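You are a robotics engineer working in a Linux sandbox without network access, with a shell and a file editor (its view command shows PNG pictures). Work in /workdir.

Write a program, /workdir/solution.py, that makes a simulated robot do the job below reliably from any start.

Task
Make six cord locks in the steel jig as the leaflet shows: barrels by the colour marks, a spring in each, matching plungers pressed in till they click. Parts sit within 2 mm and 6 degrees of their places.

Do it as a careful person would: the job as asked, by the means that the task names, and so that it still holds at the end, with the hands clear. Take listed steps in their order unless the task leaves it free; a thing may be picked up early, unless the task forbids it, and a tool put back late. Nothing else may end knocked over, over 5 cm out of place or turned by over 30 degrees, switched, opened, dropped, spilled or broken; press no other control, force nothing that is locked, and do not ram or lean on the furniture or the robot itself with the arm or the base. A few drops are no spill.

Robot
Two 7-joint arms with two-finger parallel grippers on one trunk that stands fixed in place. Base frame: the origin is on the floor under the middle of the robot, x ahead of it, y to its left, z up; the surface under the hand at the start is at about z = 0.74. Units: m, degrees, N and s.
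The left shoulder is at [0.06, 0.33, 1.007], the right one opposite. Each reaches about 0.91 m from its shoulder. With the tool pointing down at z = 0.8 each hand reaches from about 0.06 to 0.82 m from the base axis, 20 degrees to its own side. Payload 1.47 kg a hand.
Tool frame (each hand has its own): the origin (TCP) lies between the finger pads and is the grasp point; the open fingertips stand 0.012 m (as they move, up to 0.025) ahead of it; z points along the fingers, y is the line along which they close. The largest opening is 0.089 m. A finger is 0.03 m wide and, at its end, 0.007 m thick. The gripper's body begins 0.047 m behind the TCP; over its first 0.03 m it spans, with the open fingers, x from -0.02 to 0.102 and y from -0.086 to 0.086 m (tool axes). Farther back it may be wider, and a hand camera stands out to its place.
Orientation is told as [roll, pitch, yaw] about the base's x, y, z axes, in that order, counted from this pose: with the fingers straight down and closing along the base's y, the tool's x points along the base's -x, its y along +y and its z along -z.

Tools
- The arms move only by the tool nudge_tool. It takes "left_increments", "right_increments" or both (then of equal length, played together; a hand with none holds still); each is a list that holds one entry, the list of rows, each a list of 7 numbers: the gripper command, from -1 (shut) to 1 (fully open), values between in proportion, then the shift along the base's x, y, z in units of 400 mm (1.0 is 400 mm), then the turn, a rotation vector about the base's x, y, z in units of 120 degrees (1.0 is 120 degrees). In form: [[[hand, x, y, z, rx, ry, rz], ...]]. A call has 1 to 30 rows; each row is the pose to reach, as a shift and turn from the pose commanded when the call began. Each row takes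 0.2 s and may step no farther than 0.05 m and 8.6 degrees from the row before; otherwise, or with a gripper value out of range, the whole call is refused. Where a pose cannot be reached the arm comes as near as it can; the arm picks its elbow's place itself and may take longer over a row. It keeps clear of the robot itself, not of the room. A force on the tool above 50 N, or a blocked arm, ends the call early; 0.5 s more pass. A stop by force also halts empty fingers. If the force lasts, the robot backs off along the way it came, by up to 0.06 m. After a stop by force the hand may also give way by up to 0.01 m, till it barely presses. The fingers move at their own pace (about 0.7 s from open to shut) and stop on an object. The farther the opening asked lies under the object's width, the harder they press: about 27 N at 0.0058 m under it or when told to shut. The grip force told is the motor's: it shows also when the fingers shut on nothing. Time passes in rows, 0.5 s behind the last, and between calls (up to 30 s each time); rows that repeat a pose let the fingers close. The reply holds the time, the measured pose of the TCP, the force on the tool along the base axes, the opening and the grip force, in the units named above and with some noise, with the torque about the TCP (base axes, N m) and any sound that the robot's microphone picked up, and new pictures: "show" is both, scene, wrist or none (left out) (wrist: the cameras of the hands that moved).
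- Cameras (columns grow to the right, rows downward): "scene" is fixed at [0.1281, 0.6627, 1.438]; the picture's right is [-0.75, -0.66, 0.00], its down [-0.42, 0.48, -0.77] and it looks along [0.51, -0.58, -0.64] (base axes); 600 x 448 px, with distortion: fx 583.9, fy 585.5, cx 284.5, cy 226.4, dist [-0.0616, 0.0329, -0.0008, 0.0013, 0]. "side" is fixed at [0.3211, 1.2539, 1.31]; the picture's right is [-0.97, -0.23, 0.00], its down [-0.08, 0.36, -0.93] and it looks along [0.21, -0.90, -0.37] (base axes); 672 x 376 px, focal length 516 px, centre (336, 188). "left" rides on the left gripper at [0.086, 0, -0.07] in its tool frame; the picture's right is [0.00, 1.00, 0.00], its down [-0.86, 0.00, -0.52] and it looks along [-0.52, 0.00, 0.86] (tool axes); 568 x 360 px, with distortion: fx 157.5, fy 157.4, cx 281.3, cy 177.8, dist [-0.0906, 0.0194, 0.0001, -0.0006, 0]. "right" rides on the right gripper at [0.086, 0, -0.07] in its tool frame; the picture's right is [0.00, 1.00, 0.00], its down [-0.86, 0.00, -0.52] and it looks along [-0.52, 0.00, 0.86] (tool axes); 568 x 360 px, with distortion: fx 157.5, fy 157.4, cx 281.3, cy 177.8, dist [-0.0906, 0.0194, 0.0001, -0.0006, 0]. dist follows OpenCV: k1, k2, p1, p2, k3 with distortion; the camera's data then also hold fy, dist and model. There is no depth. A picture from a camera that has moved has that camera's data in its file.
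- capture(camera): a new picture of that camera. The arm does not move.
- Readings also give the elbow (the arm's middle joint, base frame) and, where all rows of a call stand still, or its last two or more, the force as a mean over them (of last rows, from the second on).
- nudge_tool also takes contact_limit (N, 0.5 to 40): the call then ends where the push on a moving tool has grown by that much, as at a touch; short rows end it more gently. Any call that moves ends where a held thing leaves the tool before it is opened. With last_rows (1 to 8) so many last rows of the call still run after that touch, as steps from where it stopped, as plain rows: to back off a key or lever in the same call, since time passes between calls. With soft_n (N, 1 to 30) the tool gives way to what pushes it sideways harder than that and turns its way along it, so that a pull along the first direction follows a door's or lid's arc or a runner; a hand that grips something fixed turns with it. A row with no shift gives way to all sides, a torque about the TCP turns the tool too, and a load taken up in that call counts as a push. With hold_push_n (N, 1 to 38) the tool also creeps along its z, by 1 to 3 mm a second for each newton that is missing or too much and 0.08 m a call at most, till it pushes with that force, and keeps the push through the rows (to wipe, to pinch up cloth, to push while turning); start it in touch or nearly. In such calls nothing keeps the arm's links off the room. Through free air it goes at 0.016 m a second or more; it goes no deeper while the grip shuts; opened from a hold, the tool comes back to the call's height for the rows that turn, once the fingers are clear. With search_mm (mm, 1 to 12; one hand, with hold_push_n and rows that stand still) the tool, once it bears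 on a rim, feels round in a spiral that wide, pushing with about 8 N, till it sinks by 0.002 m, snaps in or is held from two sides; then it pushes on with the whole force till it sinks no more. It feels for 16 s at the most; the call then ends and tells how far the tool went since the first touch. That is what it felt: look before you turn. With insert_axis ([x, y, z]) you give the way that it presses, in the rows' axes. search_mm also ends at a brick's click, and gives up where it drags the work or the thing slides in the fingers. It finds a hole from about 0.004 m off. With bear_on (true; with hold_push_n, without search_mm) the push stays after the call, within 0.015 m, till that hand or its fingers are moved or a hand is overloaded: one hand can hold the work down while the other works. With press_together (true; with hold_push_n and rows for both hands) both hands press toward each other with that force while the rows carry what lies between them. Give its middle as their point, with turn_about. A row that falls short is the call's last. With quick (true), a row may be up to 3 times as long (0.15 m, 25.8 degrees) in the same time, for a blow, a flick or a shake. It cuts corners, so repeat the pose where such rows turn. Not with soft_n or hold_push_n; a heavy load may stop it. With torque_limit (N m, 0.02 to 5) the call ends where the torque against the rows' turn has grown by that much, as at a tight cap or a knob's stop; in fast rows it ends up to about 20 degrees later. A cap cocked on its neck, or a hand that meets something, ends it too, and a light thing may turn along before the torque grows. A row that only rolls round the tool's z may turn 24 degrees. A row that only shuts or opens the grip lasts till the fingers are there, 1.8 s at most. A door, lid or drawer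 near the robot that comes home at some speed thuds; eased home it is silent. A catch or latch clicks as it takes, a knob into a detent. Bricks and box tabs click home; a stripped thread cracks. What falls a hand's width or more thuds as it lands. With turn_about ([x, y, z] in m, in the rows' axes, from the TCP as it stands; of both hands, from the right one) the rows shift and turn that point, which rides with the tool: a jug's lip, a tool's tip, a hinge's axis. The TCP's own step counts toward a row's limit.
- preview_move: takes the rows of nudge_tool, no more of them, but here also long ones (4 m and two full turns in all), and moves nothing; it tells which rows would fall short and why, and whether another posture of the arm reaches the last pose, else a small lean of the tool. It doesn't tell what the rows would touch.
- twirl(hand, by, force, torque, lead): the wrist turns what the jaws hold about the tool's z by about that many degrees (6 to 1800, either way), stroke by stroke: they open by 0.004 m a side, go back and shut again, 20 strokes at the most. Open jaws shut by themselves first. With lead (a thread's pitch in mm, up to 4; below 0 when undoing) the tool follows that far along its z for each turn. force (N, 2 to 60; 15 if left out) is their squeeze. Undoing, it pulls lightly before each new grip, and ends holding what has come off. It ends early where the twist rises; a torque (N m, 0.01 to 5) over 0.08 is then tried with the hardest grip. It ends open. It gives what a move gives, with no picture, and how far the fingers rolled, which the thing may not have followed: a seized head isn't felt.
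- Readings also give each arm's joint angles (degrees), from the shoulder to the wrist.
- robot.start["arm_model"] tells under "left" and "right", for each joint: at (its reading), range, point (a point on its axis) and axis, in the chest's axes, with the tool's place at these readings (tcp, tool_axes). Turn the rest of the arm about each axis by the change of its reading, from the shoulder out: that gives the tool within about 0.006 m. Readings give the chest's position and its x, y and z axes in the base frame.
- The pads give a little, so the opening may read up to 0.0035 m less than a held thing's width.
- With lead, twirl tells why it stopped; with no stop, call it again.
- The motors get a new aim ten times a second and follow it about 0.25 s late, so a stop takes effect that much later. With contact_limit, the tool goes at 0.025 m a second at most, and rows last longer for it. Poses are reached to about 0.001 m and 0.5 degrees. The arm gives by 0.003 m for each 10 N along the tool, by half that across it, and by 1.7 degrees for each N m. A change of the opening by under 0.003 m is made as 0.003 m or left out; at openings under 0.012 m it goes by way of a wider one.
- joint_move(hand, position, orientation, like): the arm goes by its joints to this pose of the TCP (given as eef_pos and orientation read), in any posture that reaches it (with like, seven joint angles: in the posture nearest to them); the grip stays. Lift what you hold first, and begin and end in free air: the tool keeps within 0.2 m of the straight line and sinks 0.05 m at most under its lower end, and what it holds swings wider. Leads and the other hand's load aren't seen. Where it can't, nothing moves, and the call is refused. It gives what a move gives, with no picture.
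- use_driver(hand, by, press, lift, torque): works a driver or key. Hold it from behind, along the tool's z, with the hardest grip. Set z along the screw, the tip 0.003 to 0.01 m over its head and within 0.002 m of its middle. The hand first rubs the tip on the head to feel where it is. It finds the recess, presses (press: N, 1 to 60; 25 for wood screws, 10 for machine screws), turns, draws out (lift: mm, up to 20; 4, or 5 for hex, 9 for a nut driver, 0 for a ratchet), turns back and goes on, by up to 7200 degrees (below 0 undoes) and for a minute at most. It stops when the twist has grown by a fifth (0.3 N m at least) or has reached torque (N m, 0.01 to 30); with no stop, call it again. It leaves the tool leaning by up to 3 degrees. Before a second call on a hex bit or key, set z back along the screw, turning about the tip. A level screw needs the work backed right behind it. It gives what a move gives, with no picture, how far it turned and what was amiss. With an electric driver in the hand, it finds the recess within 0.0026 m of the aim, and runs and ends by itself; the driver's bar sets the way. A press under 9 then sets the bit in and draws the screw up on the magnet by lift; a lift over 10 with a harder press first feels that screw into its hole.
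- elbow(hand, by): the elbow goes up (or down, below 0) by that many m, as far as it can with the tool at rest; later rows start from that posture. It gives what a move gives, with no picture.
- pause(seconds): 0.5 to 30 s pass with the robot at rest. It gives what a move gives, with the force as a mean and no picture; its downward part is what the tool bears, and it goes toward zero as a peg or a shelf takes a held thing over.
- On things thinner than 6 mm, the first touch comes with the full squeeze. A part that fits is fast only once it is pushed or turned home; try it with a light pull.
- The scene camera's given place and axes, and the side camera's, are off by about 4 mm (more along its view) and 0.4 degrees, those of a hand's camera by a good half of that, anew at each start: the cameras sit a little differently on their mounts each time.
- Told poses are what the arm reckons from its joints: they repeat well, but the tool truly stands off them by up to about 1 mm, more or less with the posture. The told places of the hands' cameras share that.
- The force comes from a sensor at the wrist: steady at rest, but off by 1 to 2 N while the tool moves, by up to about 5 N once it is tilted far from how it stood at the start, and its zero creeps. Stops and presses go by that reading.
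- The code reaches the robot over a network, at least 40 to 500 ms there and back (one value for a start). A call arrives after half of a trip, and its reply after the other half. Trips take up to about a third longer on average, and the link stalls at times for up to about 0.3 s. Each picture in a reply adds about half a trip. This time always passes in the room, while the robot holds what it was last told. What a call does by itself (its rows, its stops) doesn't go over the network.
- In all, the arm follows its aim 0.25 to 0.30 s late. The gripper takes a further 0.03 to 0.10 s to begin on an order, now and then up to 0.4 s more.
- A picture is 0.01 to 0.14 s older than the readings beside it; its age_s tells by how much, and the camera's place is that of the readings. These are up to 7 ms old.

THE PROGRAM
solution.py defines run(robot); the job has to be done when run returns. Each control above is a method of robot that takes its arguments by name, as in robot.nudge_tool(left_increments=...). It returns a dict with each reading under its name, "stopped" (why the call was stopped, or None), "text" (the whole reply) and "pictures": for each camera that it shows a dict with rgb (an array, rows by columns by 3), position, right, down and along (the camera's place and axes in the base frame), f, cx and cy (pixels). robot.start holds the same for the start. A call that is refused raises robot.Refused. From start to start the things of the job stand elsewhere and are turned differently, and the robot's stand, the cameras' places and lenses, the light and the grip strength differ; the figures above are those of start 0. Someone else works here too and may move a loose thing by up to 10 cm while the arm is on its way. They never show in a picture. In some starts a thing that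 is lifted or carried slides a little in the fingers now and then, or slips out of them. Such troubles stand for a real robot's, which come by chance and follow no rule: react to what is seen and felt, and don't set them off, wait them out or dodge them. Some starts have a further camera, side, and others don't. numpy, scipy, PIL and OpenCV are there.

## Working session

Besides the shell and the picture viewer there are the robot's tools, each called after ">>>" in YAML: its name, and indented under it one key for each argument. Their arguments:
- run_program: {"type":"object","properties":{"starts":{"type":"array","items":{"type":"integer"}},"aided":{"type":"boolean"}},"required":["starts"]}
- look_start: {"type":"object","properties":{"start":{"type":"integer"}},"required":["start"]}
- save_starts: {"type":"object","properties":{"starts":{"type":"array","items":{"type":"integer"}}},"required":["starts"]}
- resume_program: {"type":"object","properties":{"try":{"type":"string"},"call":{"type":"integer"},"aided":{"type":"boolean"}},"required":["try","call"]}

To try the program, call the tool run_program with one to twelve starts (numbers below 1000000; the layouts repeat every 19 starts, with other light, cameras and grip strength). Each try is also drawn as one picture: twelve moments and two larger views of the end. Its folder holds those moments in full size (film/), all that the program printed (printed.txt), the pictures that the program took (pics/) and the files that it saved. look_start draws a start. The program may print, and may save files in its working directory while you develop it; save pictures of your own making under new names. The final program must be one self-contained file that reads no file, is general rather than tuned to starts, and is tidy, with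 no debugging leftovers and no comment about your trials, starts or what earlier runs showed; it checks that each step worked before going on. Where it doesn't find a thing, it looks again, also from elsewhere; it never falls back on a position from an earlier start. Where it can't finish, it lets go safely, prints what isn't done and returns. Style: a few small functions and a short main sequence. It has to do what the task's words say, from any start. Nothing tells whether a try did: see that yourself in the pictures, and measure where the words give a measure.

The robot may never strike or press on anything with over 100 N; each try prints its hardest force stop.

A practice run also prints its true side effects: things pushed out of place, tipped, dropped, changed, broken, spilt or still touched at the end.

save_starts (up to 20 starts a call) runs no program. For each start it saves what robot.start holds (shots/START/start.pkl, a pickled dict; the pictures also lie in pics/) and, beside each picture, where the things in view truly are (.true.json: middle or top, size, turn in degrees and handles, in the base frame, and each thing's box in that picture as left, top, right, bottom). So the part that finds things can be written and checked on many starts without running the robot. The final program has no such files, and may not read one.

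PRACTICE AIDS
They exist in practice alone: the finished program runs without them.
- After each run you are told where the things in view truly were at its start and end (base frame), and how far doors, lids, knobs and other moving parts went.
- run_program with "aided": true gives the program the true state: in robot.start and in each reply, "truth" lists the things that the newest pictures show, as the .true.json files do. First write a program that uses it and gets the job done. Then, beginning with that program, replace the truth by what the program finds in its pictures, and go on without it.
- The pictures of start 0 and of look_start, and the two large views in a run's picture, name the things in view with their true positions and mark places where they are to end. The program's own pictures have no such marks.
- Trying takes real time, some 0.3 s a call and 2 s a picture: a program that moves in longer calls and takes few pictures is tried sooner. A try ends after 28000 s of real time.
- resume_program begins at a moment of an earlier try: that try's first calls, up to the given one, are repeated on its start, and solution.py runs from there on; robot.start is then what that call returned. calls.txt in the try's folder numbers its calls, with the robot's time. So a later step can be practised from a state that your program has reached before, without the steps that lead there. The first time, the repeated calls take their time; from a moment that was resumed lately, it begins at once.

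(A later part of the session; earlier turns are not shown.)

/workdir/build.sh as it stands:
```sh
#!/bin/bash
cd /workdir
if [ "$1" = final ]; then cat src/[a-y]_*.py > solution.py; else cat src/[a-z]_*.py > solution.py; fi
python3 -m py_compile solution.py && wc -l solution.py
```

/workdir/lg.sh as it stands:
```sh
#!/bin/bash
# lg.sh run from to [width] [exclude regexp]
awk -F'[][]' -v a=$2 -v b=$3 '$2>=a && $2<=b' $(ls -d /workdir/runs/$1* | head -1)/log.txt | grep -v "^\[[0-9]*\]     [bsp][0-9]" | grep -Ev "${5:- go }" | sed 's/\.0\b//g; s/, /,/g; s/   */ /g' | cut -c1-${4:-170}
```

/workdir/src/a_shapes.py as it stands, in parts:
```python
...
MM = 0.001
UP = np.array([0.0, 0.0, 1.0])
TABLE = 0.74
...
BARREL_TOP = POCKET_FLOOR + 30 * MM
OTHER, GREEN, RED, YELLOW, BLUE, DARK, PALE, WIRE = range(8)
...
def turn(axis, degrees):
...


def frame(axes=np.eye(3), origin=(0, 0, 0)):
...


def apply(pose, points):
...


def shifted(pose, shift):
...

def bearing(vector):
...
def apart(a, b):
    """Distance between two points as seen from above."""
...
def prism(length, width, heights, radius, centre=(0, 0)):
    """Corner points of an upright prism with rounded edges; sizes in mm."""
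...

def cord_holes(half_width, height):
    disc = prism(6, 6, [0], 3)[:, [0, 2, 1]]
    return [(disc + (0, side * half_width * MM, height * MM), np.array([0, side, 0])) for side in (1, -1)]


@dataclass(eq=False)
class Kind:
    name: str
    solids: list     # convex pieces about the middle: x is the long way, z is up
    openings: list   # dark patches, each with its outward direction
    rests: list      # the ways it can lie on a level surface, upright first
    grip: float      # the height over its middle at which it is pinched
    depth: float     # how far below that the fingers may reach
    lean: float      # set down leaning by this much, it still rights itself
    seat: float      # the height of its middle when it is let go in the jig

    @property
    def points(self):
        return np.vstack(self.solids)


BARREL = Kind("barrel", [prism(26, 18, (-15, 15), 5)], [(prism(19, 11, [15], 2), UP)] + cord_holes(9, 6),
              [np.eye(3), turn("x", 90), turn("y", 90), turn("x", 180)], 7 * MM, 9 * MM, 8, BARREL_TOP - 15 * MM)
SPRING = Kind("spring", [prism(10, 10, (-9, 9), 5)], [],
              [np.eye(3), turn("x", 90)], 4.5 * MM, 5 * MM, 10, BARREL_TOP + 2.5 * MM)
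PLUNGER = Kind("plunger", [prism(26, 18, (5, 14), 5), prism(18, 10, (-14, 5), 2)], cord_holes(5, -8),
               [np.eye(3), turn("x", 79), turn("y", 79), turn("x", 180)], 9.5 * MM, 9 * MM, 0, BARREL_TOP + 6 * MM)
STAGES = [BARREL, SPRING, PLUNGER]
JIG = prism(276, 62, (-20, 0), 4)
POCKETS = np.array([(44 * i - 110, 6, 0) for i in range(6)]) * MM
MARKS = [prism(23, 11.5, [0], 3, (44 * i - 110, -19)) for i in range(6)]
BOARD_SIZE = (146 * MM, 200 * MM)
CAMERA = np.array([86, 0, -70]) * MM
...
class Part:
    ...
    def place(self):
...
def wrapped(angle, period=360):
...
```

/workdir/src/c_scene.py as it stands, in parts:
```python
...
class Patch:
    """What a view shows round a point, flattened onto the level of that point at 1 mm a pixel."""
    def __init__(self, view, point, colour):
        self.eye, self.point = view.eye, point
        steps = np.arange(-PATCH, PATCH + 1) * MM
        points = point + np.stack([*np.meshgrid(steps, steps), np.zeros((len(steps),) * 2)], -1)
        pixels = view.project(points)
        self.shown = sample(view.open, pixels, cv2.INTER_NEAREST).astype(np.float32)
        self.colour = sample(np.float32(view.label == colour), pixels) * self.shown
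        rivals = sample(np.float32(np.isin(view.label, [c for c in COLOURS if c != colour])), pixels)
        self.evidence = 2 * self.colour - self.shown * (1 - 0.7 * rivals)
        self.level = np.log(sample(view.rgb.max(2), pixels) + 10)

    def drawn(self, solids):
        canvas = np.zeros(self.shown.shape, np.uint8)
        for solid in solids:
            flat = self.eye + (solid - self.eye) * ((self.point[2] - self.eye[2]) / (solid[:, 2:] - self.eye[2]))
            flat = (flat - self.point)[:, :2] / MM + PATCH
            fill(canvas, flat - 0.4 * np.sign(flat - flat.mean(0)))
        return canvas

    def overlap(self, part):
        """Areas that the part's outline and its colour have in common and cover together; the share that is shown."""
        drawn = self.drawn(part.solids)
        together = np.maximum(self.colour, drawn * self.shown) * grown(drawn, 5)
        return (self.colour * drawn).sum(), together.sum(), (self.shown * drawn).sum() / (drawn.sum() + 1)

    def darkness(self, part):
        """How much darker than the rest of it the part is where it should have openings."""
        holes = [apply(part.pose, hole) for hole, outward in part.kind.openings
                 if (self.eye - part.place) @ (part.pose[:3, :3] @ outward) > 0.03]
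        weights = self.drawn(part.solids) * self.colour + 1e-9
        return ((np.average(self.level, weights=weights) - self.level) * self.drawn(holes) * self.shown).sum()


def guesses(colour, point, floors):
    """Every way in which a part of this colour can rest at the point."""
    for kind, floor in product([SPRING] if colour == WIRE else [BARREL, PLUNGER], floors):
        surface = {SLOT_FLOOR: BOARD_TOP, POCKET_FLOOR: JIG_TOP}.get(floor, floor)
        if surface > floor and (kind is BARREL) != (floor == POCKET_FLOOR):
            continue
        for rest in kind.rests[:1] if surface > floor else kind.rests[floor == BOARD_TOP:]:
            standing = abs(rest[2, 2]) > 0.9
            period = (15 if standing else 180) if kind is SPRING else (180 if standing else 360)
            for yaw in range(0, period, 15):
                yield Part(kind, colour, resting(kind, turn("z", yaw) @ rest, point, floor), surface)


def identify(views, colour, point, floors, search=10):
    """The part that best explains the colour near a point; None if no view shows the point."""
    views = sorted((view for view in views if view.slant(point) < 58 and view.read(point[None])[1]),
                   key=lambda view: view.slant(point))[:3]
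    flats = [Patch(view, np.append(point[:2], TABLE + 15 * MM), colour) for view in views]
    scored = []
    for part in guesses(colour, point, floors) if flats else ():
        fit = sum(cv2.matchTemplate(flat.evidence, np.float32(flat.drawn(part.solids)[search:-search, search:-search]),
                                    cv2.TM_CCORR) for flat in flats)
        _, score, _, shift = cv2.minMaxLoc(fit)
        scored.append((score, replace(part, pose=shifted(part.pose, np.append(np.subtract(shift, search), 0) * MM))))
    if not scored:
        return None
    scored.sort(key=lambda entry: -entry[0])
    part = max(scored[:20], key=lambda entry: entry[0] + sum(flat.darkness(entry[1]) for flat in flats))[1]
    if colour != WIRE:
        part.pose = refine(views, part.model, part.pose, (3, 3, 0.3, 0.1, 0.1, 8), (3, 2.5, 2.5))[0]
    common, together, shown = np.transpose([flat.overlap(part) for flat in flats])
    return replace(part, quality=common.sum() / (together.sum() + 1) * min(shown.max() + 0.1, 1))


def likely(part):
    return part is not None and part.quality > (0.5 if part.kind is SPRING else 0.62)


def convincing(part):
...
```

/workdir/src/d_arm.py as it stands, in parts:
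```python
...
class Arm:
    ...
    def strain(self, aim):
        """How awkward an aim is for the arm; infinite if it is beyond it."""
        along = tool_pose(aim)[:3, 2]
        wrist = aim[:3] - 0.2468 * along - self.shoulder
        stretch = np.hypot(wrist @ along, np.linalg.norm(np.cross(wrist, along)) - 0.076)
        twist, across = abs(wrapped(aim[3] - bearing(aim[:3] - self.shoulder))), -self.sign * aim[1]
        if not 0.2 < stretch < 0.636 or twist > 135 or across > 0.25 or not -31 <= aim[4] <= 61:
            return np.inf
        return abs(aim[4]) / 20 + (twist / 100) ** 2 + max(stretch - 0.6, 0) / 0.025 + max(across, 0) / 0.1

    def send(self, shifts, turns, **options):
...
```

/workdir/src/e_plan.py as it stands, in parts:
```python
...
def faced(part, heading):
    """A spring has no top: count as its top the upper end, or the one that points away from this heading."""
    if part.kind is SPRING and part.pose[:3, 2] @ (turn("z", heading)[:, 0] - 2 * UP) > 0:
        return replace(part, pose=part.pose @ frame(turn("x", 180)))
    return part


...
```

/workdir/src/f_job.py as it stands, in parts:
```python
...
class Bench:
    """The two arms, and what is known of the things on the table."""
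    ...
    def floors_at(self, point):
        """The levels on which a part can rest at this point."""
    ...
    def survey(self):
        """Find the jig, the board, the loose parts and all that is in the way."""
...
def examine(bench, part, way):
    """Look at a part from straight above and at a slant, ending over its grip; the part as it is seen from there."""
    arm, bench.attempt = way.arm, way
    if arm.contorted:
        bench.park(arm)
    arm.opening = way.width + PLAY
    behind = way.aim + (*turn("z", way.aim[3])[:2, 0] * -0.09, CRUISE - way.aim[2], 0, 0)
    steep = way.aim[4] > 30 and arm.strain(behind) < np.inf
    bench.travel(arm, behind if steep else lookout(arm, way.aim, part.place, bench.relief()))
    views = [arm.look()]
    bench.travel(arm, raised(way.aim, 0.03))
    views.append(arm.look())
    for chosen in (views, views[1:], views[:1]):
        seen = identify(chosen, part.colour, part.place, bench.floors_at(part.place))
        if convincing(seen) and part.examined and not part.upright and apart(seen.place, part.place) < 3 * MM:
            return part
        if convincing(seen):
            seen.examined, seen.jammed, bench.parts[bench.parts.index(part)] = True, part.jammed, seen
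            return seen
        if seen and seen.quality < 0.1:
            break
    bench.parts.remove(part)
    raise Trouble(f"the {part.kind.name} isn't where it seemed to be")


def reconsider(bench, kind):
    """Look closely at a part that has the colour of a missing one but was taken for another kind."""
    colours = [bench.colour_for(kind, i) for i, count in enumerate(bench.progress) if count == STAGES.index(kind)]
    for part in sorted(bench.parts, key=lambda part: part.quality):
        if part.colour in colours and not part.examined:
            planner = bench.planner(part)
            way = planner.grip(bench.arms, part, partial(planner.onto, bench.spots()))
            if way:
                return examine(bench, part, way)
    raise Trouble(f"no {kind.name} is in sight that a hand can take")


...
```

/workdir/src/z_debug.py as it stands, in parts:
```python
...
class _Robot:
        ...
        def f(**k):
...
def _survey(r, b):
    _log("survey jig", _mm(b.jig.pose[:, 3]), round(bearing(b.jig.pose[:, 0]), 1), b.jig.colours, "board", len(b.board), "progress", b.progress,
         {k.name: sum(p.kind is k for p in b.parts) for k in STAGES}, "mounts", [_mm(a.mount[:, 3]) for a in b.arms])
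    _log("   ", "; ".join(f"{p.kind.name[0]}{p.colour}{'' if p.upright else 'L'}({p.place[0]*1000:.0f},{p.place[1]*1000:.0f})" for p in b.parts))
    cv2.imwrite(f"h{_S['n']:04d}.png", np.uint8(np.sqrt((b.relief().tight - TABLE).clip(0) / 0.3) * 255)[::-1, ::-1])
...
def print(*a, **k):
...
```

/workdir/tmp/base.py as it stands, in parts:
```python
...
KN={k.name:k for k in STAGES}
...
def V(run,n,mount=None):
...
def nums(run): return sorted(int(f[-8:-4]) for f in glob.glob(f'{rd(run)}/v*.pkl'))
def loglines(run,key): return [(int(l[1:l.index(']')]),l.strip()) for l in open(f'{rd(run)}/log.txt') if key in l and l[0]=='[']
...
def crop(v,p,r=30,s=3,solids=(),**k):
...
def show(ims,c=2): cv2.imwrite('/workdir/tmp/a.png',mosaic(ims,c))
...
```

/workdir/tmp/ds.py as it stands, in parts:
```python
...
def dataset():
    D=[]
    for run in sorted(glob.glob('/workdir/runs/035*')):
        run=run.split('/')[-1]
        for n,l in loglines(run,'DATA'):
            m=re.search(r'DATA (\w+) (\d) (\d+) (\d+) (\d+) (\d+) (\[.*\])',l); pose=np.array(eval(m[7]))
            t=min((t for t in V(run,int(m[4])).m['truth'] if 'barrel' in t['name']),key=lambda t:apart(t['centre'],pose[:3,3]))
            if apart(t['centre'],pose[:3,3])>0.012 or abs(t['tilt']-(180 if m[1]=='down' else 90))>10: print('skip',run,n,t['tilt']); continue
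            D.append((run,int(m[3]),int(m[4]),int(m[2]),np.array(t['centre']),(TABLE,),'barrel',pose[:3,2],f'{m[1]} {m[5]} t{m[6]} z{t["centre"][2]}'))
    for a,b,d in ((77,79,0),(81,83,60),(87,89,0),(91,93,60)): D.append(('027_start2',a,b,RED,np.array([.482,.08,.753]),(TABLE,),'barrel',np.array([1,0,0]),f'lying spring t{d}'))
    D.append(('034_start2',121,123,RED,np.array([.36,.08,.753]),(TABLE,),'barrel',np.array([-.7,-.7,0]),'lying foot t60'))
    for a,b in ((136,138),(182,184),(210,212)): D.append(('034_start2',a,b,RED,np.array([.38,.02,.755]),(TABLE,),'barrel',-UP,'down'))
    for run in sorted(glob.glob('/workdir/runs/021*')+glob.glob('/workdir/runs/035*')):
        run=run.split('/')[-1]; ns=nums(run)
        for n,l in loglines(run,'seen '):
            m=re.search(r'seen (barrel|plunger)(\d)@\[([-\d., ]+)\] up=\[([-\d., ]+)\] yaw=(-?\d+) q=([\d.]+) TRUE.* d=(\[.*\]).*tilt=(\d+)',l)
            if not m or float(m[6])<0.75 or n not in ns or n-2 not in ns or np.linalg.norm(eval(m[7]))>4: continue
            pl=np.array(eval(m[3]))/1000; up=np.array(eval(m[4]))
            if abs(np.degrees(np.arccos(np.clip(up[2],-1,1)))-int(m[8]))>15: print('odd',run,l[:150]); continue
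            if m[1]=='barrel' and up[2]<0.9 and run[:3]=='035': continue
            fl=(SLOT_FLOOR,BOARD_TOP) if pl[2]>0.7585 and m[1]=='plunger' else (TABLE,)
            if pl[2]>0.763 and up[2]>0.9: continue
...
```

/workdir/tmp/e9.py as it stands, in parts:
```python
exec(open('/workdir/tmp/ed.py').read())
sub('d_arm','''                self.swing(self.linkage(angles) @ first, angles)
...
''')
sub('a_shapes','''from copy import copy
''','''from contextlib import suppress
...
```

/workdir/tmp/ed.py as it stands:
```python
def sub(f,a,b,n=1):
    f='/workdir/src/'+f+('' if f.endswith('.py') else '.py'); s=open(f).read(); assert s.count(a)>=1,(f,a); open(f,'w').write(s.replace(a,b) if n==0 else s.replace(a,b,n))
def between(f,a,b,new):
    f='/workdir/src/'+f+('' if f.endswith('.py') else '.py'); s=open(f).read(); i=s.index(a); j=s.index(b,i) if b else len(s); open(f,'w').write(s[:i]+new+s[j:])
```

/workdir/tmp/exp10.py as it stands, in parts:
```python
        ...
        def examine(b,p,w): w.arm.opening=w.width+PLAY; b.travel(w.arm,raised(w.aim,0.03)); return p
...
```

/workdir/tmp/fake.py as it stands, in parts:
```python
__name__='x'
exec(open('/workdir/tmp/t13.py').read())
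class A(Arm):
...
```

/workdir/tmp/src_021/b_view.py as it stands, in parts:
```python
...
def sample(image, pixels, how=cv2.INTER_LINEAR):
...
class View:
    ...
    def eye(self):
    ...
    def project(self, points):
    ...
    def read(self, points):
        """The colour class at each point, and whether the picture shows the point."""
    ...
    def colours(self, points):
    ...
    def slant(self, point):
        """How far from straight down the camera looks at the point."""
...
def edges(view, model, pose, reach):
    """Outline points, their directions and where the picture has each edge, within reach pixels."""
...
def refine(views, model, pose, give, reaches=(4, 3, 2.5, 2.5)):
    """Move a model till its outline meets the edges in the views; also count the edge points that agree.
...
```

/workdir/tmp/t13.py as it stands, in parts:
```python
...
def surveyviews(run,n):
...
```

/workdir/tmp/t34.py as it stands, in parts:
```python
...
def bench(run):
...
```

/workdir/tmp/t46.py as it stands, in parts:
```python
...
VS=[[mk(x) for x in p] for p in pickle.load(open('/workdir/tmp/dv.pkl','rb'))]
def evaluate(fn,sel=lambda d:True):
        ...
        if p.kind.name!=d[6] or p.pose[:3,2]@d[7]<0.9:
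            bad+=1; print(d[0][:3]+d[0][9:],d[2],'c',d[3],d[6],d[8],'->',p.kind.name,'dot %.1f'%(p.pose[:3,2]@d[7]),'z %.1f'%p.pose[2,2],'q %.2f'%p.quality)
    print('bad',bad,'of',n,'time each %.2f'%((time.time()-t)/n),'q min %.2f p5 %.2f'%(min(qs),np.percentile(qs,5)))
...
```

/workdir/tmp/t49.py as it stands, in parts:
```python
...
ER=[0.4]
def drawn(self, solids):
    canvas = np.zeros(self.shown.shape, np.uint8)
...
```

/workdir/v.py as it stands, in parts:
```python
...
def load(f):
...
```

```bash
cd /workdir; cp -r src tmp/src_034; cat tmp/t13.py | head -20; cat > tmp/e10.py <<'E'
exec(open('/workdir/tmp/ed.py').read())
between('a_shapes','def cord_holes','@dataclass(eq=False)\nclass Kind','')
sub('a_shapes','''    openings: list   # dark patches, each with its outward direction
''','')
sub('a_shapes','''BARREL = Kind("barrel", [prism(26, 18, (-15, 15), 5)], [(prism(19, 11, [15], 2), UP)] + cord_holes(9, 6),
              [np.eye(3), turn("x", 90), turn("y", 90), turn("x", 180)], 7 * MM, 9 * MM, 8, BARREL_TOP - 15 * MM)
SPRING = Kind("spring", [prism(10, 10, (-9, 9), 5)], [],
''','''BARREL = Kind("barrel", [prism(26, 18, (-15, 15), 5)],
              [np.eye(3), turn("x", 90), turn("y", 90)], 7 * MM, 9 * MM, 8, BARREL_TOP - 15 * MM)
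SPRING = Kind("spring", [prism(10, 10, (-9, 9), 5)],
''')
sub('a_shapes''',''' prism(18, 10, (-14, 5), 2)], cord_holes(5, -8),''',''' prism(18, 10, (-14, 5), 2)],''')
sub('a_shapes','''STAGES = [BARREL, SPRING, PLUNGER]
''','''STAGES = [BARREL, SPRING, PLUNGER]
# a barrel's mouth and cord holes: middle, outward direction, outline about the middle, area in square mm
OPENINGS = [(15 * MM * UP, UP, prism(19, 11, [0], 2), 200)] + [
    (np.array([0, 9 * side, 6]) * MM, (0, side, 0), prism(6, 6, [0], 3)[:, [0, 2, 1]], 28) for side in (1, -1)]
''')
sub('a_shapes','''    @property
    def model(self):''','''    @property
    def reversed(self):
        return replace(self, pose=self.pose @ frame(turn("x", 180)))

    @property
    def model(self):''')
sub('e_plan','''        return replace(part, pose=part.pose @ frame(turn("x", 180)))
''','''        return part.reversed
''')
sub('c_scene','''        self.eye, self.point = view.eye, point
''','''        self.eye, self.point, self.inset = view.eye, point, 0.4 if colour == WIRE else 0.9
''')
sub('c_scene','''        self.level = np.log(sample(view.rgb.max(2), pixels) + 10)
''','')
sub('c_scene','flat - 0.4 * np.sign','flat - self.inset * np.sign')
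between('c_scene','''
    def darkness(self, part):''','def guesses','''

def hollowness(view, barrel):
    """How far a view bears out a barrel's openings: their area times their darkness against their rims."""
    total, sight = 0, (view.eye - barrel.place) @ barrel.pose[:3, :3] / np.linalg.norm(view.eye - barrel.place)
    for middle, outward, outline, area in OPENINGS:
        rims = outline * (1 + 2.2 * MM / np.linalg.norm(outline, axis=1, keepdims=True))
        inner, outer = (np.median(view.colours(apply(barrel.pose, middle + ring)).max(-1)) + 10 for ring in (0.4 * outline, rims))
        total += area * (sight @ outward) * (np.log(outer / inner) - 0.25) * (sight @ outward > 0.15)
    return total


''')
sub('c_scene','''            period = (15 if standing else 180) if kind is SPRING else (180 if standing else 360)
''','''            period = {BARREL: (180, 180), SPRING: (180, 15), PLUNGER: (360, 180)}[kind][int(standing)]
''')
between('c_scene','def identify','def likely','''def candidates(views, flats, colour, point, floors, search=10):
    """The few guesses whose outlines fit best, each moved to where it does so; barrels both ways round."""
    scored, chosen = [], {}
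    for part in guesses(colour, point, floors):
        fit = sum(cv2.matchTemplate(flat.evidence, np.float32(flat.drawn(part.solids)[search:-search, search:-search]),
                                    cv2.TM_CCORR) for flat in flats)
        _, score, _, shift = cv2.minMaxLoc(fit)
        scored.append((score, replace(part, pose=shifted(part.pose, np.append(np.subtract(shift, search), 0) * MM))))
    for _, part in sorted(scored, key=lambda entry: -entry[0]):
        chosen.setdefault((part.kind, round(part.place[2] / MM)), part)
    if colour == WIRE:
        return list(chosen.values())[:1]
    parts = [replace(part, pose=refine(views, part.model, part.pose, (3, 3, 0.3, 0.1, 0.1, 8), (3, 2.5, 2.5))[0])
             for part in list(chosen.values())[:4]]
    return parts + [part.reversed for part in parts if part.kind is BARREL]


def identify(views, colour, point, floors, expected=None):
    """The part that best explains the colour near a point, in doubt the expected kind; None if no view shows the point."""
    def merit(part):
        return (sum((flat.evidence * flat.drawn(part.solids)).sum() for flat in flats) + 50 * (part.kind is expected)
                + sum(hollowness(view, part) for view in views if part.kind is BARREL))

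    views = sorted((view for view in views if view.slant(point) < 58 and view.read(point[None])[1]),
                   key=lambda view: view.slant(point))[:3]
    if not views:
        return None
    flats = [Patch(view, np.append(point[:2], TABLE + 15 * MM), colour) for view in views]
    part = max(candidates(views, flats, colour, point, floors), key=merit)
    common, together, shown = np.transpose([flat.overlap(part) for flat in flats])
    return replace(part, quality=common.sum() / (together.sum() + 1) * min(shown.max() + 0.1, 1))


''')
E
python3 tmp/e10.py; cat > tmp/t51.py <<'E'
__name__='x'
exec(open('/workdir/tmp/t46.py').read())
print('no prior'); evaluate(identify)
print('wrong prior'); evaluate(lambda *a: identify(*a,expected=BARREL if K=='plunger' else PLUNGER),lambda d: globals().__setitem__('K',d[6]) or True)
print('right prior'); evaluate(lambda *a: identify(*a,expected=KN[K]),lambda d: globals().__setitem__('K',d[6]) or True)
E
python3 tmp/t51.py
```

```text
exec(open('/workdir/tmp/base.py').read())
def surveyviews(run,n):
    ns=[k for k in nums(run) if k<=n][-8:]; vs=[V(run,k) for k in ns]
    out=[]
    for g in (vs[:4],vs[4:]):
        e=mount_error(g); out+=[V(run,v.n,v.m['mount']@e) for v in g]
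    return out
def resurvey(run,n,progress):
    vs=surveyviews(run,n); b=Bench.__new__(Bench); b.progress=progress; b.arms=[0,1]; b.photograph=lambda a:vs[4*a:4*a+4]; b.survey(); return b,vs
def short(b): return "; ".join(f"{p.kind.name[0]}{p.colour}{'' if p.upright else 'L'}({p.place[0]*1000:.0f},{p.place[1]*1000:.0f})" for p in b.parts)
if __name__=='__main__':
    b,vs=resurvey('008_start17',177,[1,1,1,0,1,1]); print(short(b))
    p=np.array([0.77,0.196,0.749]); r=identify(vs,BLUE,p,(TABLE,)); print(r[0].kind.name,r[0].pose,r[1])
    vv=sorted(vs,key=lambda v:v.slant(p))[:2]
    ims=[crop(v,p,50,3,r[0].solids,lab=l) for v in vv for l in (False,True)]
    H=np.uint8(np.sqrt((b.relief().tight - TABLE).clip(0) / 0.3) * 255)[::-1, ::-1]
    ims.append(cv2.cvtColor(H[20:320,200:500],cv2.COLOR_GRAY2BGR))
    top=cv2.imread('tmp/b.png')[:906]
    im=mosaic(ims,5); top=cv2.resize(top,None,fx=.75,fy=.75,interpolation=cv2.INTER_AREA)
    out=np.zeros((top.shape[0]+im.shape[0],im.shape[1],3),np.uint8); out[:top.shape[0],:top.shape[1]]=top; out[top.shape[0]:]=im; cv2.imwrite('tmp/a.png',out)
no prior
0351 88 c 3 barrel down 0 t60 z0.755 -> plunger dot -1.0 z 1.0 q 0.88
0358 91 c 3 barrel down 180 t60 z0.755 -> plunger dot -1.0 z 1.0 q 0.89
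0342 123 c 2 barrel lying foot t60 -> barrel dot -0.0 z -1.0 q 0.88
0342 138 c 2 barrel down -> plunger dot -1.0 z 1.0 q 0.88
0342 184 c 2 barrel down -> plunger dot -1.0 z 1.0 q 0.89
bad 5 of 193 time each 0.14 q min 0.66 p5 0.85
wrong prior
0351 88 c 3 barrel down 0 t60 z0.755 -> plunger dot -1.0 z 1.0 q 0.88
0351 95 c 3 barrel down 180 t60 z0.755 -> plunger dot -1.0 z 1.0 q 0.90
0358 75 c 3 barrel down 0 t0 z0.755 -> plunger dot -1.0 z 1.0 q 0.87
0358 79 c 3 barrel down 90 t0 z0.755 -> plunger dot -1.0 z 1.0 q 0.86
0358 84 c 3 barrel down 0 t60 z0.755 -> plunger dot -1.0 z 1.0 q 0.86
0358 91 c 3 barrel down 180 t60 z0.755 -> plunger dot -1.0 z 1.0 q 0.89
0342 123 c 2 barrel lying foot t60 -> barrel dot -0.0 z -1.0 q 0.88
0342 138 c 2 barrel down -> plunger dot -1.0 z 1.0 q 0.88
0342 184 c 2 barrel down -> plunger dot -1.0 z 1.0 q 0.89
0342 212 c 2 barrel down -> plunger dot -1.0 z 1.0 q 0.88
bad 10 of 193 time each 0.15 q min 0.66 p5 0.85
right prior
0342 123 c 2 barrel lying foot t60 -> barrel dot -0.0 z -1.0 q 0.88
bad 1 of 193 time each 0.17 q min 0.66 p5 0.85
```

```bash
cd /workdir; cat > tmp/e11.py <<'E'
exec(open('/workdir/tmp/ed.py').read())
sub('c_scene','''    """The part that best explains the colour near a point, in doubt the expected kind; None if no view shows the point."""
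    def merit(part):
        return (sum((flat.evidence * flat.drawn(part.solids)).sum() for flat in flats) + 50 * (part.kind is expected)
                + sum(hollowness(view, part) for view in views if part.kind is BARREL))
''','''    """The part that best explains the colour near a point, in doubt the expected one; None if no view shows the point."""
    def merit(part):
        alike = expected is not None and part.kind is expected.kind
        return (sum((flat.evidence * flat.drawn(part.solids)).sum() for flat in flats)
                + sum(hollowness(view, part) for view in views if part.kind is BARREL)
                + (alike and 50 + 15 * part.pose[:3, 2] @ expected.pose[:3, 2]))
''')
sub('f_job','''        if convincing(seen) and part.examined and not part.upright and apart(seen.place, part.place) < 3 * MM:
            return part
''','')
sub('f_job','''identify(chosen, part.colour, part.place, bench.floors_at(part.place))''','''identify(chosen, part.colour, part.place, bench.floors_at(part.place), part)''')
sub('f_job','''            if way:
                return examine(bench, part, way)''','''            if way:
                part.kind = kind
                return examine(bench, part, way)''')
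sub('d_arm','''        twist, across = abs(wrapped(aim[3] - bearing(aim[:3] - self.shoulder))), -self.sign * aim[1]
        if not 0.2 < stretch < 0.636 or twist > 135 or across > 0.25 or not -31 <= aim[4] <= 61:
            return np.inf
''','''        twist, across = abs(wrapped(aim[3] - bearing(aim[:3] - self.shoulder))), -self.sign * aim[1]
        on_trunk = -self.sign * wrist[1] - wrist[0] > 0.29
        if not 0.2 < stretch < 0.636 or twist > 135 or across > 0.25 or on_trunk or not -31 <= aim[4] <= 61:
            return np.inf
''')
E
python3 tmp/e11.py; cat > tmp/t51.py <<'E'
__name__='x'
exec(open('/workdir/tmp/t46.py').read())
def prior(d,kind=None,up=None):
    up=d[7] if up is None else up
    P=np.eye(4); P[:3,2]=up; return Part(kind or KN[d[6]],d[3],P)
sel=lambda d: globals().__setitem__('K',d) or True
print('right prior'); evaluate(lambda *a: identify(*a,expected=prior(K)),sel)
print('reconsider prior'); evaluate(lambda *a: identify(*a,expected=prior(K,BARREL,UP if abs(K[7][2])>0.9 else K[7])),sel)
print('flipped prior'); evaluate(lambda *a: identify(*a,expected=prior(K,None,-K[7])),lambda d: sel(d) and d[6]=='barrel')
E
python3 tmp/t51.py
```

```text
right prior
0342 123 c 2 barrel lying foot t60 -> barrel dot -0.0 z -1.0 q 0.88
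bad 1 of 193 time each 0.16 q min 0.66 p5 0.85
reconsider prior
0342 123 c 2 barrel lying foot t60 -> barrel dot -0.0 z -1.0 q 0.88
bad 1 of 193 time each 0.15 q min 0.66 p5 0.85
flipped prior
0351 49 c 3 barrel lying 90 t0 z0.753 -> barrel dot -1.0 z -0.0 q 0.93
0351 55 c 3 barrel lying 0 t60 z0.753 -> barrel dot -1.0 z -0.0 q 0.91
0351 145 c 4 barrel lying 90 t0 z0.753 -> barrel dot -1.0 z 0.0 q 0.93
0351 151 c 4 barrel lying 0 t60 z0.753 -> barrel dot -1.0 z 0.0 q 0.90
03512 50 c 4 barrel lying 90 t0 z0.753 -> barrel dot -1.0 z 0.0 q 0.95
03512 129 c 2 barrel lying 90 t0 z0.753 -> barrel dot -1.0 z -0.0 q 0.93
0355 80 c 3 barrel lying 90 t0 z0.753 -> barrel dot -1.0 z 0.0 q 0.93
0355 86 c 3 barrel lying 0 t60 z0.753 -> barrel dot -1.0 z -0.0 q 0.90
0358 52 c 3 barrel lying 90 t0 z0.753 -> barrel dot -1.0 z -0.0 q 0.93
0358 58 c 3 barrel lying 0 t60 z0.753 -> barrel dot -1.0 z -0.0 q 0.89
0272 83 c 2 barrel lying spring t60 -> barrel dot -1.0 z -0.0 q 0.91
0272 93 c 2 barrel lying spring t60 -> barrel dot -1.0 z -0.0 q 0.90
0342 123 c 2 barrel lying foot t60 -> barrel dot -0.0 z -1.0 q 0.88
bad 13 of 126 time each 0.14 q min 0.66 p5 0.87
```

```bash
cd /workdir; cat > tmp/t52.py <<'E'
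__name__='x'
exec(open('/workdir/tmp/t46.py').read())
ims=[]
for d,vs in zip(D,VS):
    if (d[0][:3],d[2])==('034',123):
        flats=[Patch(v,np.append(d[4][:2],TABLE+15*MM),d[3]) for v in vs]
        for p in candidates(vs,flats,d[3],d[4],d[5]):
            print(p.kind.name,p.pose[:3,2],p.place*1000,[round((f.evidence*f.drawn(p.solids)).sum()) for f in flats],[round(hollowness(v,p)) for v in vs])
            if p.kind is BARREL and len(ims)<4: ims+=[crop(v,d[4],r=26,s=6,solids=p.solids) for v in vs]
show(ims,4)
E
python3 tmp/t52.py
```

```text
barrel [-0. -0.  1.] [360.96  79.83 754.97] [617, 523] [-67, -69]
barrel [ 0.7   0.71 -0.  ] [360.26  79.48 752.88] [582, 512] [0, -9]
plunger [0. 0. 1.] [362.23  81.38 753.99] [536, 460] [-65, -65]
plunger [0.59 0.78 0.19] [360.07  77.13 751.83] [507, 446] [-4, -37]
barrel [ 0.  0. -1.] [360.96  79.83 754.97] [617, 523] [0, 0]
barrel [-0.7  -0.71  0.  ] [360.26  79.48 752.88] [582, 512] [0, 0]
```

View /workdir/tmp/a.png

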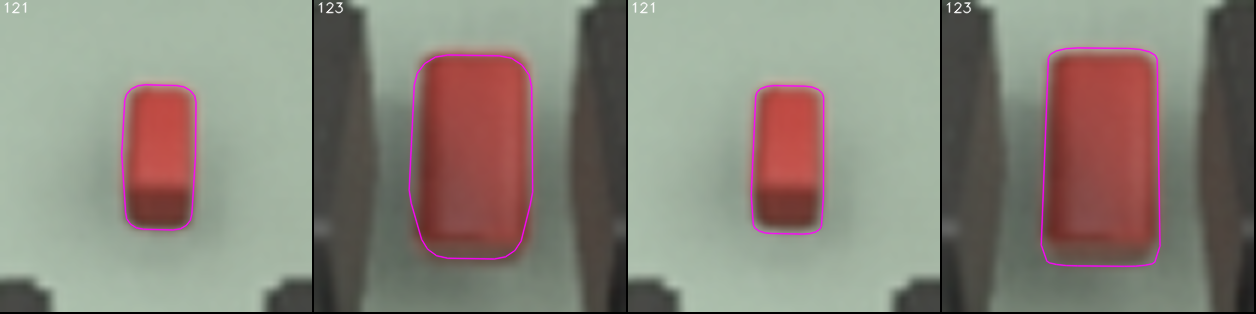

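```bash
cd /workdir; cat > tmp/t53.py <<'E'
__name__='x'
exec(open('/workdir/tmp/t46.py').read())
import collections
rows=[]
for d,vs in zip(D,VS):
    flats=[Patch(v,np.append(d[4][:2],TABLE+15*MM),d[3]) for v in vs]; cs=candidates(vs,flats,d[3],d[4],d[5]); r=[]
    for p in cs:
        F=[]
        for e in (0.4,0.9,1.4,1.9):
            for f in flats: f.inset=e
            F.append([(f.evidence*f.drawn(p.solids)).sum() for f in flats])
        ag=[]
        for v in vs:
            e=edges(v,p.model,p.pose,2.5); m=(v.project(apply(p.pose,e[:,:3]))*e[:,3:5]).sum(1)-e[:,5]
            ag.append(np.exp(-(m/0.6)**2).sum())
        ok=p.kind.name==d[6] and p.pose[:3,2]@d[7]>0.9 and abs(p.place[2]-d[4][2])<0.003
        twin=p.kind.name==d[6] and p.pose[:3,2]@d[7]<-0.9 and d[6]=='barrel' and abs(d[7][2])<0.5
        if not twin: r.append((ok,np.array(F),sum(hollowness(v,p) for v in vs if p.kind is BARREL),sum(ag)))
    rows.append((d,r))
pickle.dump(rows,open('tmp/rows.pkl','wb'))
E
python3 tmp/t53.py; cat > tmp/t54.py <<'E'
import pickle,numpy as np,collections
np.set_printoptions(precision=0,suppress=True,linewidth=170)
rows=pickle.load(open('/workdir/tmp/rows.pkl','rb'))
for name,fn in dict(i09=lambda F,h,a:F[1].sum()+h,i14=lambda F,h,a:F[2].sum()+h,mx=lambda F,h,a:F.sum(1).max()+h,mxv=lambda F,h,a:F.max(0).sum()+h,mx12=lambda F,h,a:F[1:3].sum(1).max()+h,mean=lambda F,h,a:F[1:3].sum(1).mean()+h,mxag=lambda F,h,a:F.sum(1).max()+h+2*a,i09ag=lambda F,h,a:F[1].sum()+h+3*a).items():
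    M=collections.defaultdict(list)
    for d,r in rows:
        g=[fn(*x[1:]) for x in r if x[0]]; w=[fn(*x[1:]) for x in r if not x[0]]
        if g: M[d[6][0],int(round(d[7][2])),len(d[5])].append(max(g)-max(w))
    print(name.ljust(6),*[f'{k[0]}{k[1]}/{k[2]} {np.sort(m)[:4]}' for k,m in M.items()])
E
python3 tmp/t54.py
```

```text
i09    b0/1 [-47.   7.  17.  58.] b-1/1 [-22. -18.  -9.  -5.] b1/1 [ 77.  88. 108. 120.] p1/2 [ 73.  75.  93. 116.] p0/1 [ 89. 119. 125. 129.] p1/1 [101. 102. 127. 127.] p-1/1 [194.]
i14    b0/1 [-4. 39. 46. 89.] b-1/1 [-8.  8. 27. 33.] b1/1 [ 77.  90. 120. 128.] p1/2 [-2. 29. 40. 43.] p0/1 [25. 42. 67. 96.] p1/1 [60. 73. 85. 87.] p-1/1 [165.]
mx     b0/1 [-20.   7.  13.  25.] b-1/1 [-18. -14.  -5.   2.] b1/1 [ 77.  88. 105. 120.] p1/2 [100. 108. 145. 146.] p0/1 [72. 88. 94. 98.] p1/1 [ 75.  97. 102. 108.] p-1/1 [176.]
mxv    b0/1 [-15.   3.   9.  41.] b-1/1 [ 2.  2.  6. 13.] b1/1 [ 77.  88. 115. 120.] p1/2 [100. 108. 142. 145.] p0/1 [ 81.  88.  94. 103.] p1/1 [58. 66. 78. 78.] p-1/1 [176.]
mx12   b0/1 [-20.   7.  17.  58.] b-1/1 [-22.  -9.   2.   5.] b1/1 [ 77.  88. 116. 120.] p1/2 [ 73.  75.  93. 116.] p0/1 [ 89. 112. 119. 121.] p1/1 [ 75. 102. 108. 114.] p-1/1 [183.]
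mean   b0/1 [-26.  23.  32.  73.] b-1/1 [-15.  -0.   8.  11.] b1/1 [ 77.  90. 120. 128.] p1/2 [35. 58. 61. 95.] p0/1 [ 95.  99. 107. 113.] p1/1 [ 81.  87. 106. 113.] p-1/1 [180.]
mxag   b0/1 [19. 34. 70. 93.] b-1/1 [-29. -13.  -3.  -2.] b1/1 [ 64.  70.  77. 120.] p1/2 [ 56. 149. 150. 151.] p0/1 [162. 172. 175. 191.] p1/1 [113. 147. 161. 167.] p-1/1 [292.]
i09ag  b0/1 [ 11.  48. 103. 170.] b-1/1 [-42. -27. -10.  -3.] b1/1 [ 47.  52.  77. 120.] p1/2 [ 73.  90. 141. 146.] p0/1 [191. 224. 225. 243.] p1/1 [159. 191. 206. 206.] p-1/1 [367.]
```

```bash
cd /workdir; cat > tmp/e12.py <<'E'
exec(open('/workdir/tmp/ed.py').read())
sub('c_scene','''        self.eye, self.point, self.inset = view.eye, point, 0.4 if colour == WIRE else 0.9
''','''        self.eye, self.point = view.eye, point
''')
sub('c_scene','flat - self.inset * np.sign','flat - inset * np.sign')
sub('c_scene','def drawn(self, solids):','def drawn(self, solids, inset=0.4):')
sub('c_scene','''    def overlap(self, part):''','''    def fit(self, part):
        """How well the part's outline holds the colour, which ends a little inside the true edge."""
        return max((self.evidence * self.drawn(part.solids, inset)).sum() for inset in (0.4, 0.9, 1.4, 1.9))

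    def overlap(self, part):''')
sub('c_scene','''        return (sum((flat.evidence * flat.drawn(part.solids)).sum() for flat in flats)
                + sum(hollowness(view, part) for view in views if part.kind is BARREL)
                + (alike and 50 + 15 * part.pose[:3, 2] @ expected.pose[:3, 2]))
''','''        return (sum(flat.fit(part) for flat in flats) + sum(hollowness(view, part) for view in views if part.kind is BARREL)
                + (alike and 30 + 18 * part.pose[:3, 2] @ expected.pose[:3, 2]))
''')
E
python3 tmp/e12.py; python3 tmp/t51.py | grep -v "dot -1.0 z -*0.0"; cat > tmp/t55.py <<'E'
import sys
src=sys.argv[1]
_b=open('/workdir/tmp/base.py').read().replace('/workdir/src/','/workdir/'+src+'/'); exec(_b)
exec(open('/workdir/tmp/t13.py').read().split('\n',1)[1].split('def resurvey')[0])
out={}
for run in sorted(glob.glob('/workdir/runs/021*')+glob.glob('/workdir/runs/035*')):
    run=run.split('/')[-1]; L=loglines(run,'survey jig')
    for n,l in (L[:1]+L[1:][-1:]) if run[:3]=='021' else L[-1:]:
        vs=surveyviews(run,n); b=Bench.__new__(Bench); b.progress=eval(re.search(r'progress (\[.*?\])',l)[1]); b.parts=[]; b.arms=[0,1]; b.photograph=lambda a:vs[4*a:4*a+4]; b.survey()
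        T=[t for v in vs for t in v.m['truth'] or []]
        out[run,n]=[(p.kind.name,p.colour,p.pose,p.quality) for p in b.parts],T
pickle.dump(out,open(f'/workdir/tmp/sv_{src.split("/")[-1]}.pkl','wb'))
E
(python3 tmp/t55.py src & python3 tmp/t55.py tmp/src_034; wait); cat > tmp/t56.py <<'E'
exec(open('/workdir/tmp/base.py').read())
A,B=[pickle.load(open(f'/workdir/tmp/sv_{s}.pkl','rb')) for s in ('src_034','src')]
def f(p): return '-' if p is None else f"{p[0][0]}{p[1]} {(p[2][:3,3]*1000).round()} up{p[2][:3,2].round(1)} q{p[3]:.2f}"
for k in A:
    a,b=[[p for p in X[k][0] if p[0]!='spring'] for X in (A,B)]; T=A[k][1]
    for p,q in [(p,min((q for q in b if apart(p[2][:3,3],q[2][:3,3])<0.012),key=lambda q:0,default=None)) for p in a]+[(None,q) for q in b if all(apart(p[2][:3,3],q[2][:3,3])>0.012 for p in a)]:
        if p is None or q is None or p[0]!=q[0] or p[2][:3,2]@q[2][:3,2]<0.9:
            c=(p or q)[2][:3,3]; t=min(T,key=lambda t:apart(t['centre'],c))
            print(k[0][:3]+k[0][9:],k[1],f(p),'=>',f(q),(t['name'][-7:],t['centre'][2],t['tilt']) if apart(t['centre'],c)<0.012 else '')
for k in B:
    if k[0][:3]=='035':
        for n,l in loglines(k[0],'LEFT'):
            P=np.array(eval(l[l.index('[['):])); q=min(B[k][0],key=lambda q:apart(q[2][:3,3],P[:3,3])); print('left',k[0][9:],(P[:3,3]*1000).round(),q[0],'dot %.1f'%(q[2][:3,2]@P[:3,2]),round(apart(q[2][:3,3],P[:3,3])*1000))
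E
python3 tmp/t56.py
```

```text
right prior
bad 0 of 193 time each 0.17 q min 0.64 p5 0.84
reconsider prior
bad 0 of 193 time each 0.21 q min 0.64 p5 0.84
flipped prior
bad 13 of 126 time each 0.15 q min 0.64 p5 0.84
0210 22 p2 [620. 358. 754.] up[-0.  0.  1.] q0.85 => b2 [619. 358. 755.] up[ 0. -0.  1.] q0.82 (' barrel', 0.755, 0)
02122 22 b4 [614. 546. 749.] up[ 0.2 -1.  -0. ] q0.87 => b4 [614. 546. 749.] up[-0.2  1.   0. ] q0.87 (' barrel', 0.755, 0)
02125 22 p3 [ 622. -143.  766.] up[-0.1 -1.   0.2] q0.64 => p3 [ 622. -147.  761.] up[ 0. -0.  1.] q0.67 
02127 22 p2 [637. 336. 754.] up[-0. -0.  1.] q0.86 => b2 [635. 335. 755.] up[0. 0. 1.] q0.82 (' barrel', 0.755, 0)
0358 179 p3 [361.  20. 754.] up[ 0. -0.  1.] q0.85 => b3 [361.  19. 755.] up[-0. -0. -1.] q0.82 (' barrel', 0.755, 180)
left 1 [360.  20. 755.] barrel dot 1.0 1
left 1 [364. 162. 749.] barrel dot 1.0 1
left 1 [440. 100. 753.] barrel dot 1.0 3
left 1 [440. 260. 749.] barrel dot 1.0 4
left 12 [360. 181. 753.] barrel dot 1.0 1
left 12 [380.   0. 749.] barrel dot 1.0 2
left 12 [440. 260. 753.] barrel dot 1.0 2
left 12 [442.  20. 749.] barrel dot 1.0 0
left 5 [369. 118. 753.] barrel dot 1.0 0
left 5 [362. 241. 749.] barrel dot 1.0 0
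left 5 [460.  40. 753.] barrel dot 1.0 2
left 5 [540.  60. 749.] barrel dot 1.0 81
left 8 [779. 344. 755.] barrel dot 1.0 0
left 8 [360.  20. 755.] barrel dot 1.0 1
left 8 [360. 220. 749.] barrel dot 1.0 6
left 8 [447. 160. 749.] barrel dot 1.0 1
```

```bash
cd /workdir; cat > tmp/t57.py <<'E'
__name__='x'
exec(open('/workdir/tmp/t13.py').read())
vs=surveyviews('021_start22',22); pt=np.array([.614,.546,.749])
vs=sorted((v for v in vs if v.slant(pt)<58 and v.read(pt[None])[1]),key=lambda v:v.slant(pt))[:3]
flats=[Patch(v,np.append(pt[:2],TABLE+15*MM),BLUE) for v in vs]
cs=candidates(vs,flats,BLUE,pt,(TABLE,))
for p in cs: print(p.kind.name,p.pose[:3,2],p.place*1000,[round(f.fit(p)) for f in flats],[round(hollowness(v,p)) for v in vs])
show([crop(v,pt,r=26,s=6) for v in vs]+[crop(V('021_start22',n),pt,r=26,s=6) for n in nums('021_start22') if 115<n<122],5)
print([(t['centre'],t['tilt']) for v in vs for t in v.m['truth'] if apart(t['centre'],pt)<0.02])
E
python3 tmp/t57.py; ./lg.sh 021_start22 115 135 150 | head
```

```text
plunger [0. 0. 1.] [616.36 534.47 753.98] [525, 1128] [118, 5]
barrel [-0.  0.  1.] [615.79 536.48 754.96] [509, 1190] [138, 40]
barrel [ 0.22 -0.98 -0.  ] [613.76 544.87 749.03] [460, 1194] [10, -43]
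plunger [-0.36  0.91  0.19] [616.21 541.9  747.86] [368, 1008] [15, -8]
barrel [ 0. -0. -1.] [615.79 536.48 754.96] [509, 1190] [-2, -4]
barrel [-0.22  0.98  0.  ] [613.76 544.87 749.03] [460, 1194] [-16, -15]
[([0.613, 0.537, 0.755], 0), ([0.613, 0.537, 0.755], 0)]
[115] inspect 4 -> 1 TRUE yell barrel d=[-0.7,0.7,0] yaw=175 tilt=0
[115] CHOOSE barrel4@[613.7,546,749] up=[0.21,-0.98,-0] yaw=12 q=0.87 left [617.5,527.8,766.7,102,60] cost 5.2 pocket None
[119] seen barrel4@[613.8,536.3,754.9] up=[-0,0,1] yaw=34 q=0.82 TRUE blue barrel d=[-0.8,0.7,0.1] yaw=25 tilt=0
[119] CHOOSE barrel4@[613.8,536.3,754.9] up=[-0,0,1] yaw=34 q=0.82 left [613.8,536.3,777.4,34,0] cost 2 pocket 3
[124] seen barrel4@[613.9,536.4,754.8] up=[0,0,1] yaw=31 q=0.85 TRUE blue barrel d=[-0.9,0.6,0.2] yaw=25 tilt=0
[126] lower f=4 short=0 [613.9,536.4,777.3,31,0] F [0.8,0.3,0.1] w 27.2
[130] in hand TRUE blue barrel d=[-0.1,0.1,-0.4] yaw=-4 tilt=0 w 18.5
[130] inspect 3 -> 0 
[132] lower f=4 short=10.1 [584.1,265.1,794.6,-5,0] F [0.1,0.8,0.3] stop w 18.5
[133] lower f=4 short=10.2 [584.1,265.1,794.7,-5,0] F [0.5,0.6,0.2] stop w 18.5
```

View /workdir/tmp/a.png

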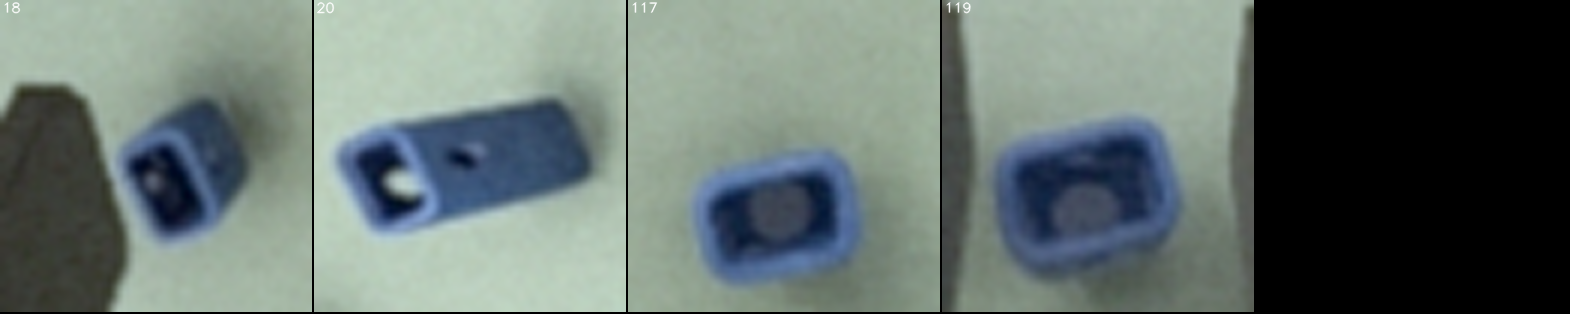

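```bash
cd /workdir; ./build.sh && cat tmp/exp6.py >> solution.py
```

```text
1441 solution.py
```

>>> resume_program:
  try: "010_start2"
  call: 117
  aided: true

```text
start 2: the program ran to its end; ended at 1712 s after 878 calls; force stops 0; side effects: none; picture: runs/036_start2/film.png
truly, at the start (base frame, m): steel lock jig middle [0.606, 0.165, 0.75], turned 151.0 degrees; red flat barrel middle [0.623, 0.347, 0.755], turned -141.0 degrees; blue flat barrel middle [0.567, 0.376, 0.755], turned -91.0 degrees; large lock spring middle [0.473, 0.008, 0.749], turned -175.0 degrees; yellow flat barrel middle [0.503, 0.399, 0.755], turned 119.0 degrees; large lock spring middle [0.463, -0.127, 0.749], turned 93.0 degrees; blue flat barrel middle [0.683, 0.305, 0.755], turned -24.0 degrees; large lock spring middle [0.37, -0.079, 0.749], turned -72.0 degrees; yellow flat barrel middle [0.708, 0.465, 0.755], turned 129.0 degrees; large lock spring middle [0.401, -0.14, 0.749], turned -7.0 degrees; red flat barrel middle [0.572, 0.318, 0.755], turned -97.0 degrees; large lock spring middle [0.385, -0.252, 0.749], turned 36.0 degrees; red flat plunger middle [0.668, -0.155, 0.761], turned -90.0 degrees; blue flat plunger middle [0.622, -0.097, 0.761], turned -90.0 degrees; yellow flat plunger middle [0.727, -0.311, 0.748], turned 180.0 degrees; blue flat plunger middle [0.622, -0.213, 0.761], turned -90.0 degrees
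truly, at the end (base frame, m): steel lock jig middle [0.606, 0.165, 0.75], turned 151.0 degrees; red flat barrel middle [0.507, 0.212, 0.765], turned 151.0 degrees; blue flat barrel middle [0.584, 0.17, 0.765], turned -29.0 degrees; large lock spring middle [0.507, 0.212, 0.761], turned 97.0 degrees; yellow flat barrel middle [0.623, 0.149, 0.765], turned 151.0 degrees; large lock spring middle [0.699, 0.107, 0.761], turned -169.0 degrees; blue flat barrel middle [0.661, 0.128, 0.765], turned -28.0 degrees; large lock spring middle [0.545, 0.191, 0.761], turned 16.0 degrees; yellow flat barrel middle [0.545, 0.192, 0.765], turned 151.0 degrees; large lock spring middle [0.661, 0.128, 0.761], turned -45.0 degrees; red flat barrel middle [0.7, 0.107, 0.765], turned -29.0 degrees; large lock spring middle [0.623, 0.15, 0.761], turned 136.0 degrees; red flat plunger middle [0.507, 0.212, 0.785], turned -29.0 degrees; blue flat plunger middle [0.661, 0.128, 0.785], turned -29.0 degrees; yellow flat plunger middle [0.545, 0.192, 0.785], turned -28.0 degrees; blue flat plunger middle [0.584, 0.17, 0.785], turned -27.0 degrees
[41] Trouble: the spring has jammed in pocket 1
[162] Trouble: the move was stopped: stopped in row 6 (left hand): the held thing left the tool; the commanded pose is now th
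[206] Trouble: the spring isn't where it seemed to be
[248] Trouble: the spring has jammed in pocket 2
[300] Trouble: the move was stopped: stopped in row 5 (left hand): the held thing left the tool; the commanded pose is now th
[381] tipped 1 rel d=[-2.7, 1.2, 3.0] yaw=-29.0 tilt=22
[381] Trouble: the barrel leans in pocket 2
[412] reseated 1 rrel d=[-0.5, 0.6, 0.0] yaw=-27.0 tilt=0
[500] Trouble: no spring gets any nearer to the jig
[550] tipped 4 el d=[-0.5, -2.8, 3.0] yaw=151.0 tilt=21
[550] Trouble: the barrel leans in pocket 5
[580] reseated 4 rel d=[-0.2, -0.9, 0.0] yaw=150.0 tilt=0
[676] Trouble: the plunger stops 4.3 mm short of its seat
[735] tipped 2 rel d=[-2.0, 1.1, 3.0] yaw=152.0 tilt=23
[735] Trouble: the barrel leans in pocket 3
[765] reseated 2 arrel d=[0.9, 1.3, 0.0] yaw=151.0 tilt=0
[878] 6 of 6 cord locks are made.
[878] calls 878 real s 1214 moves 907 pics 128
```

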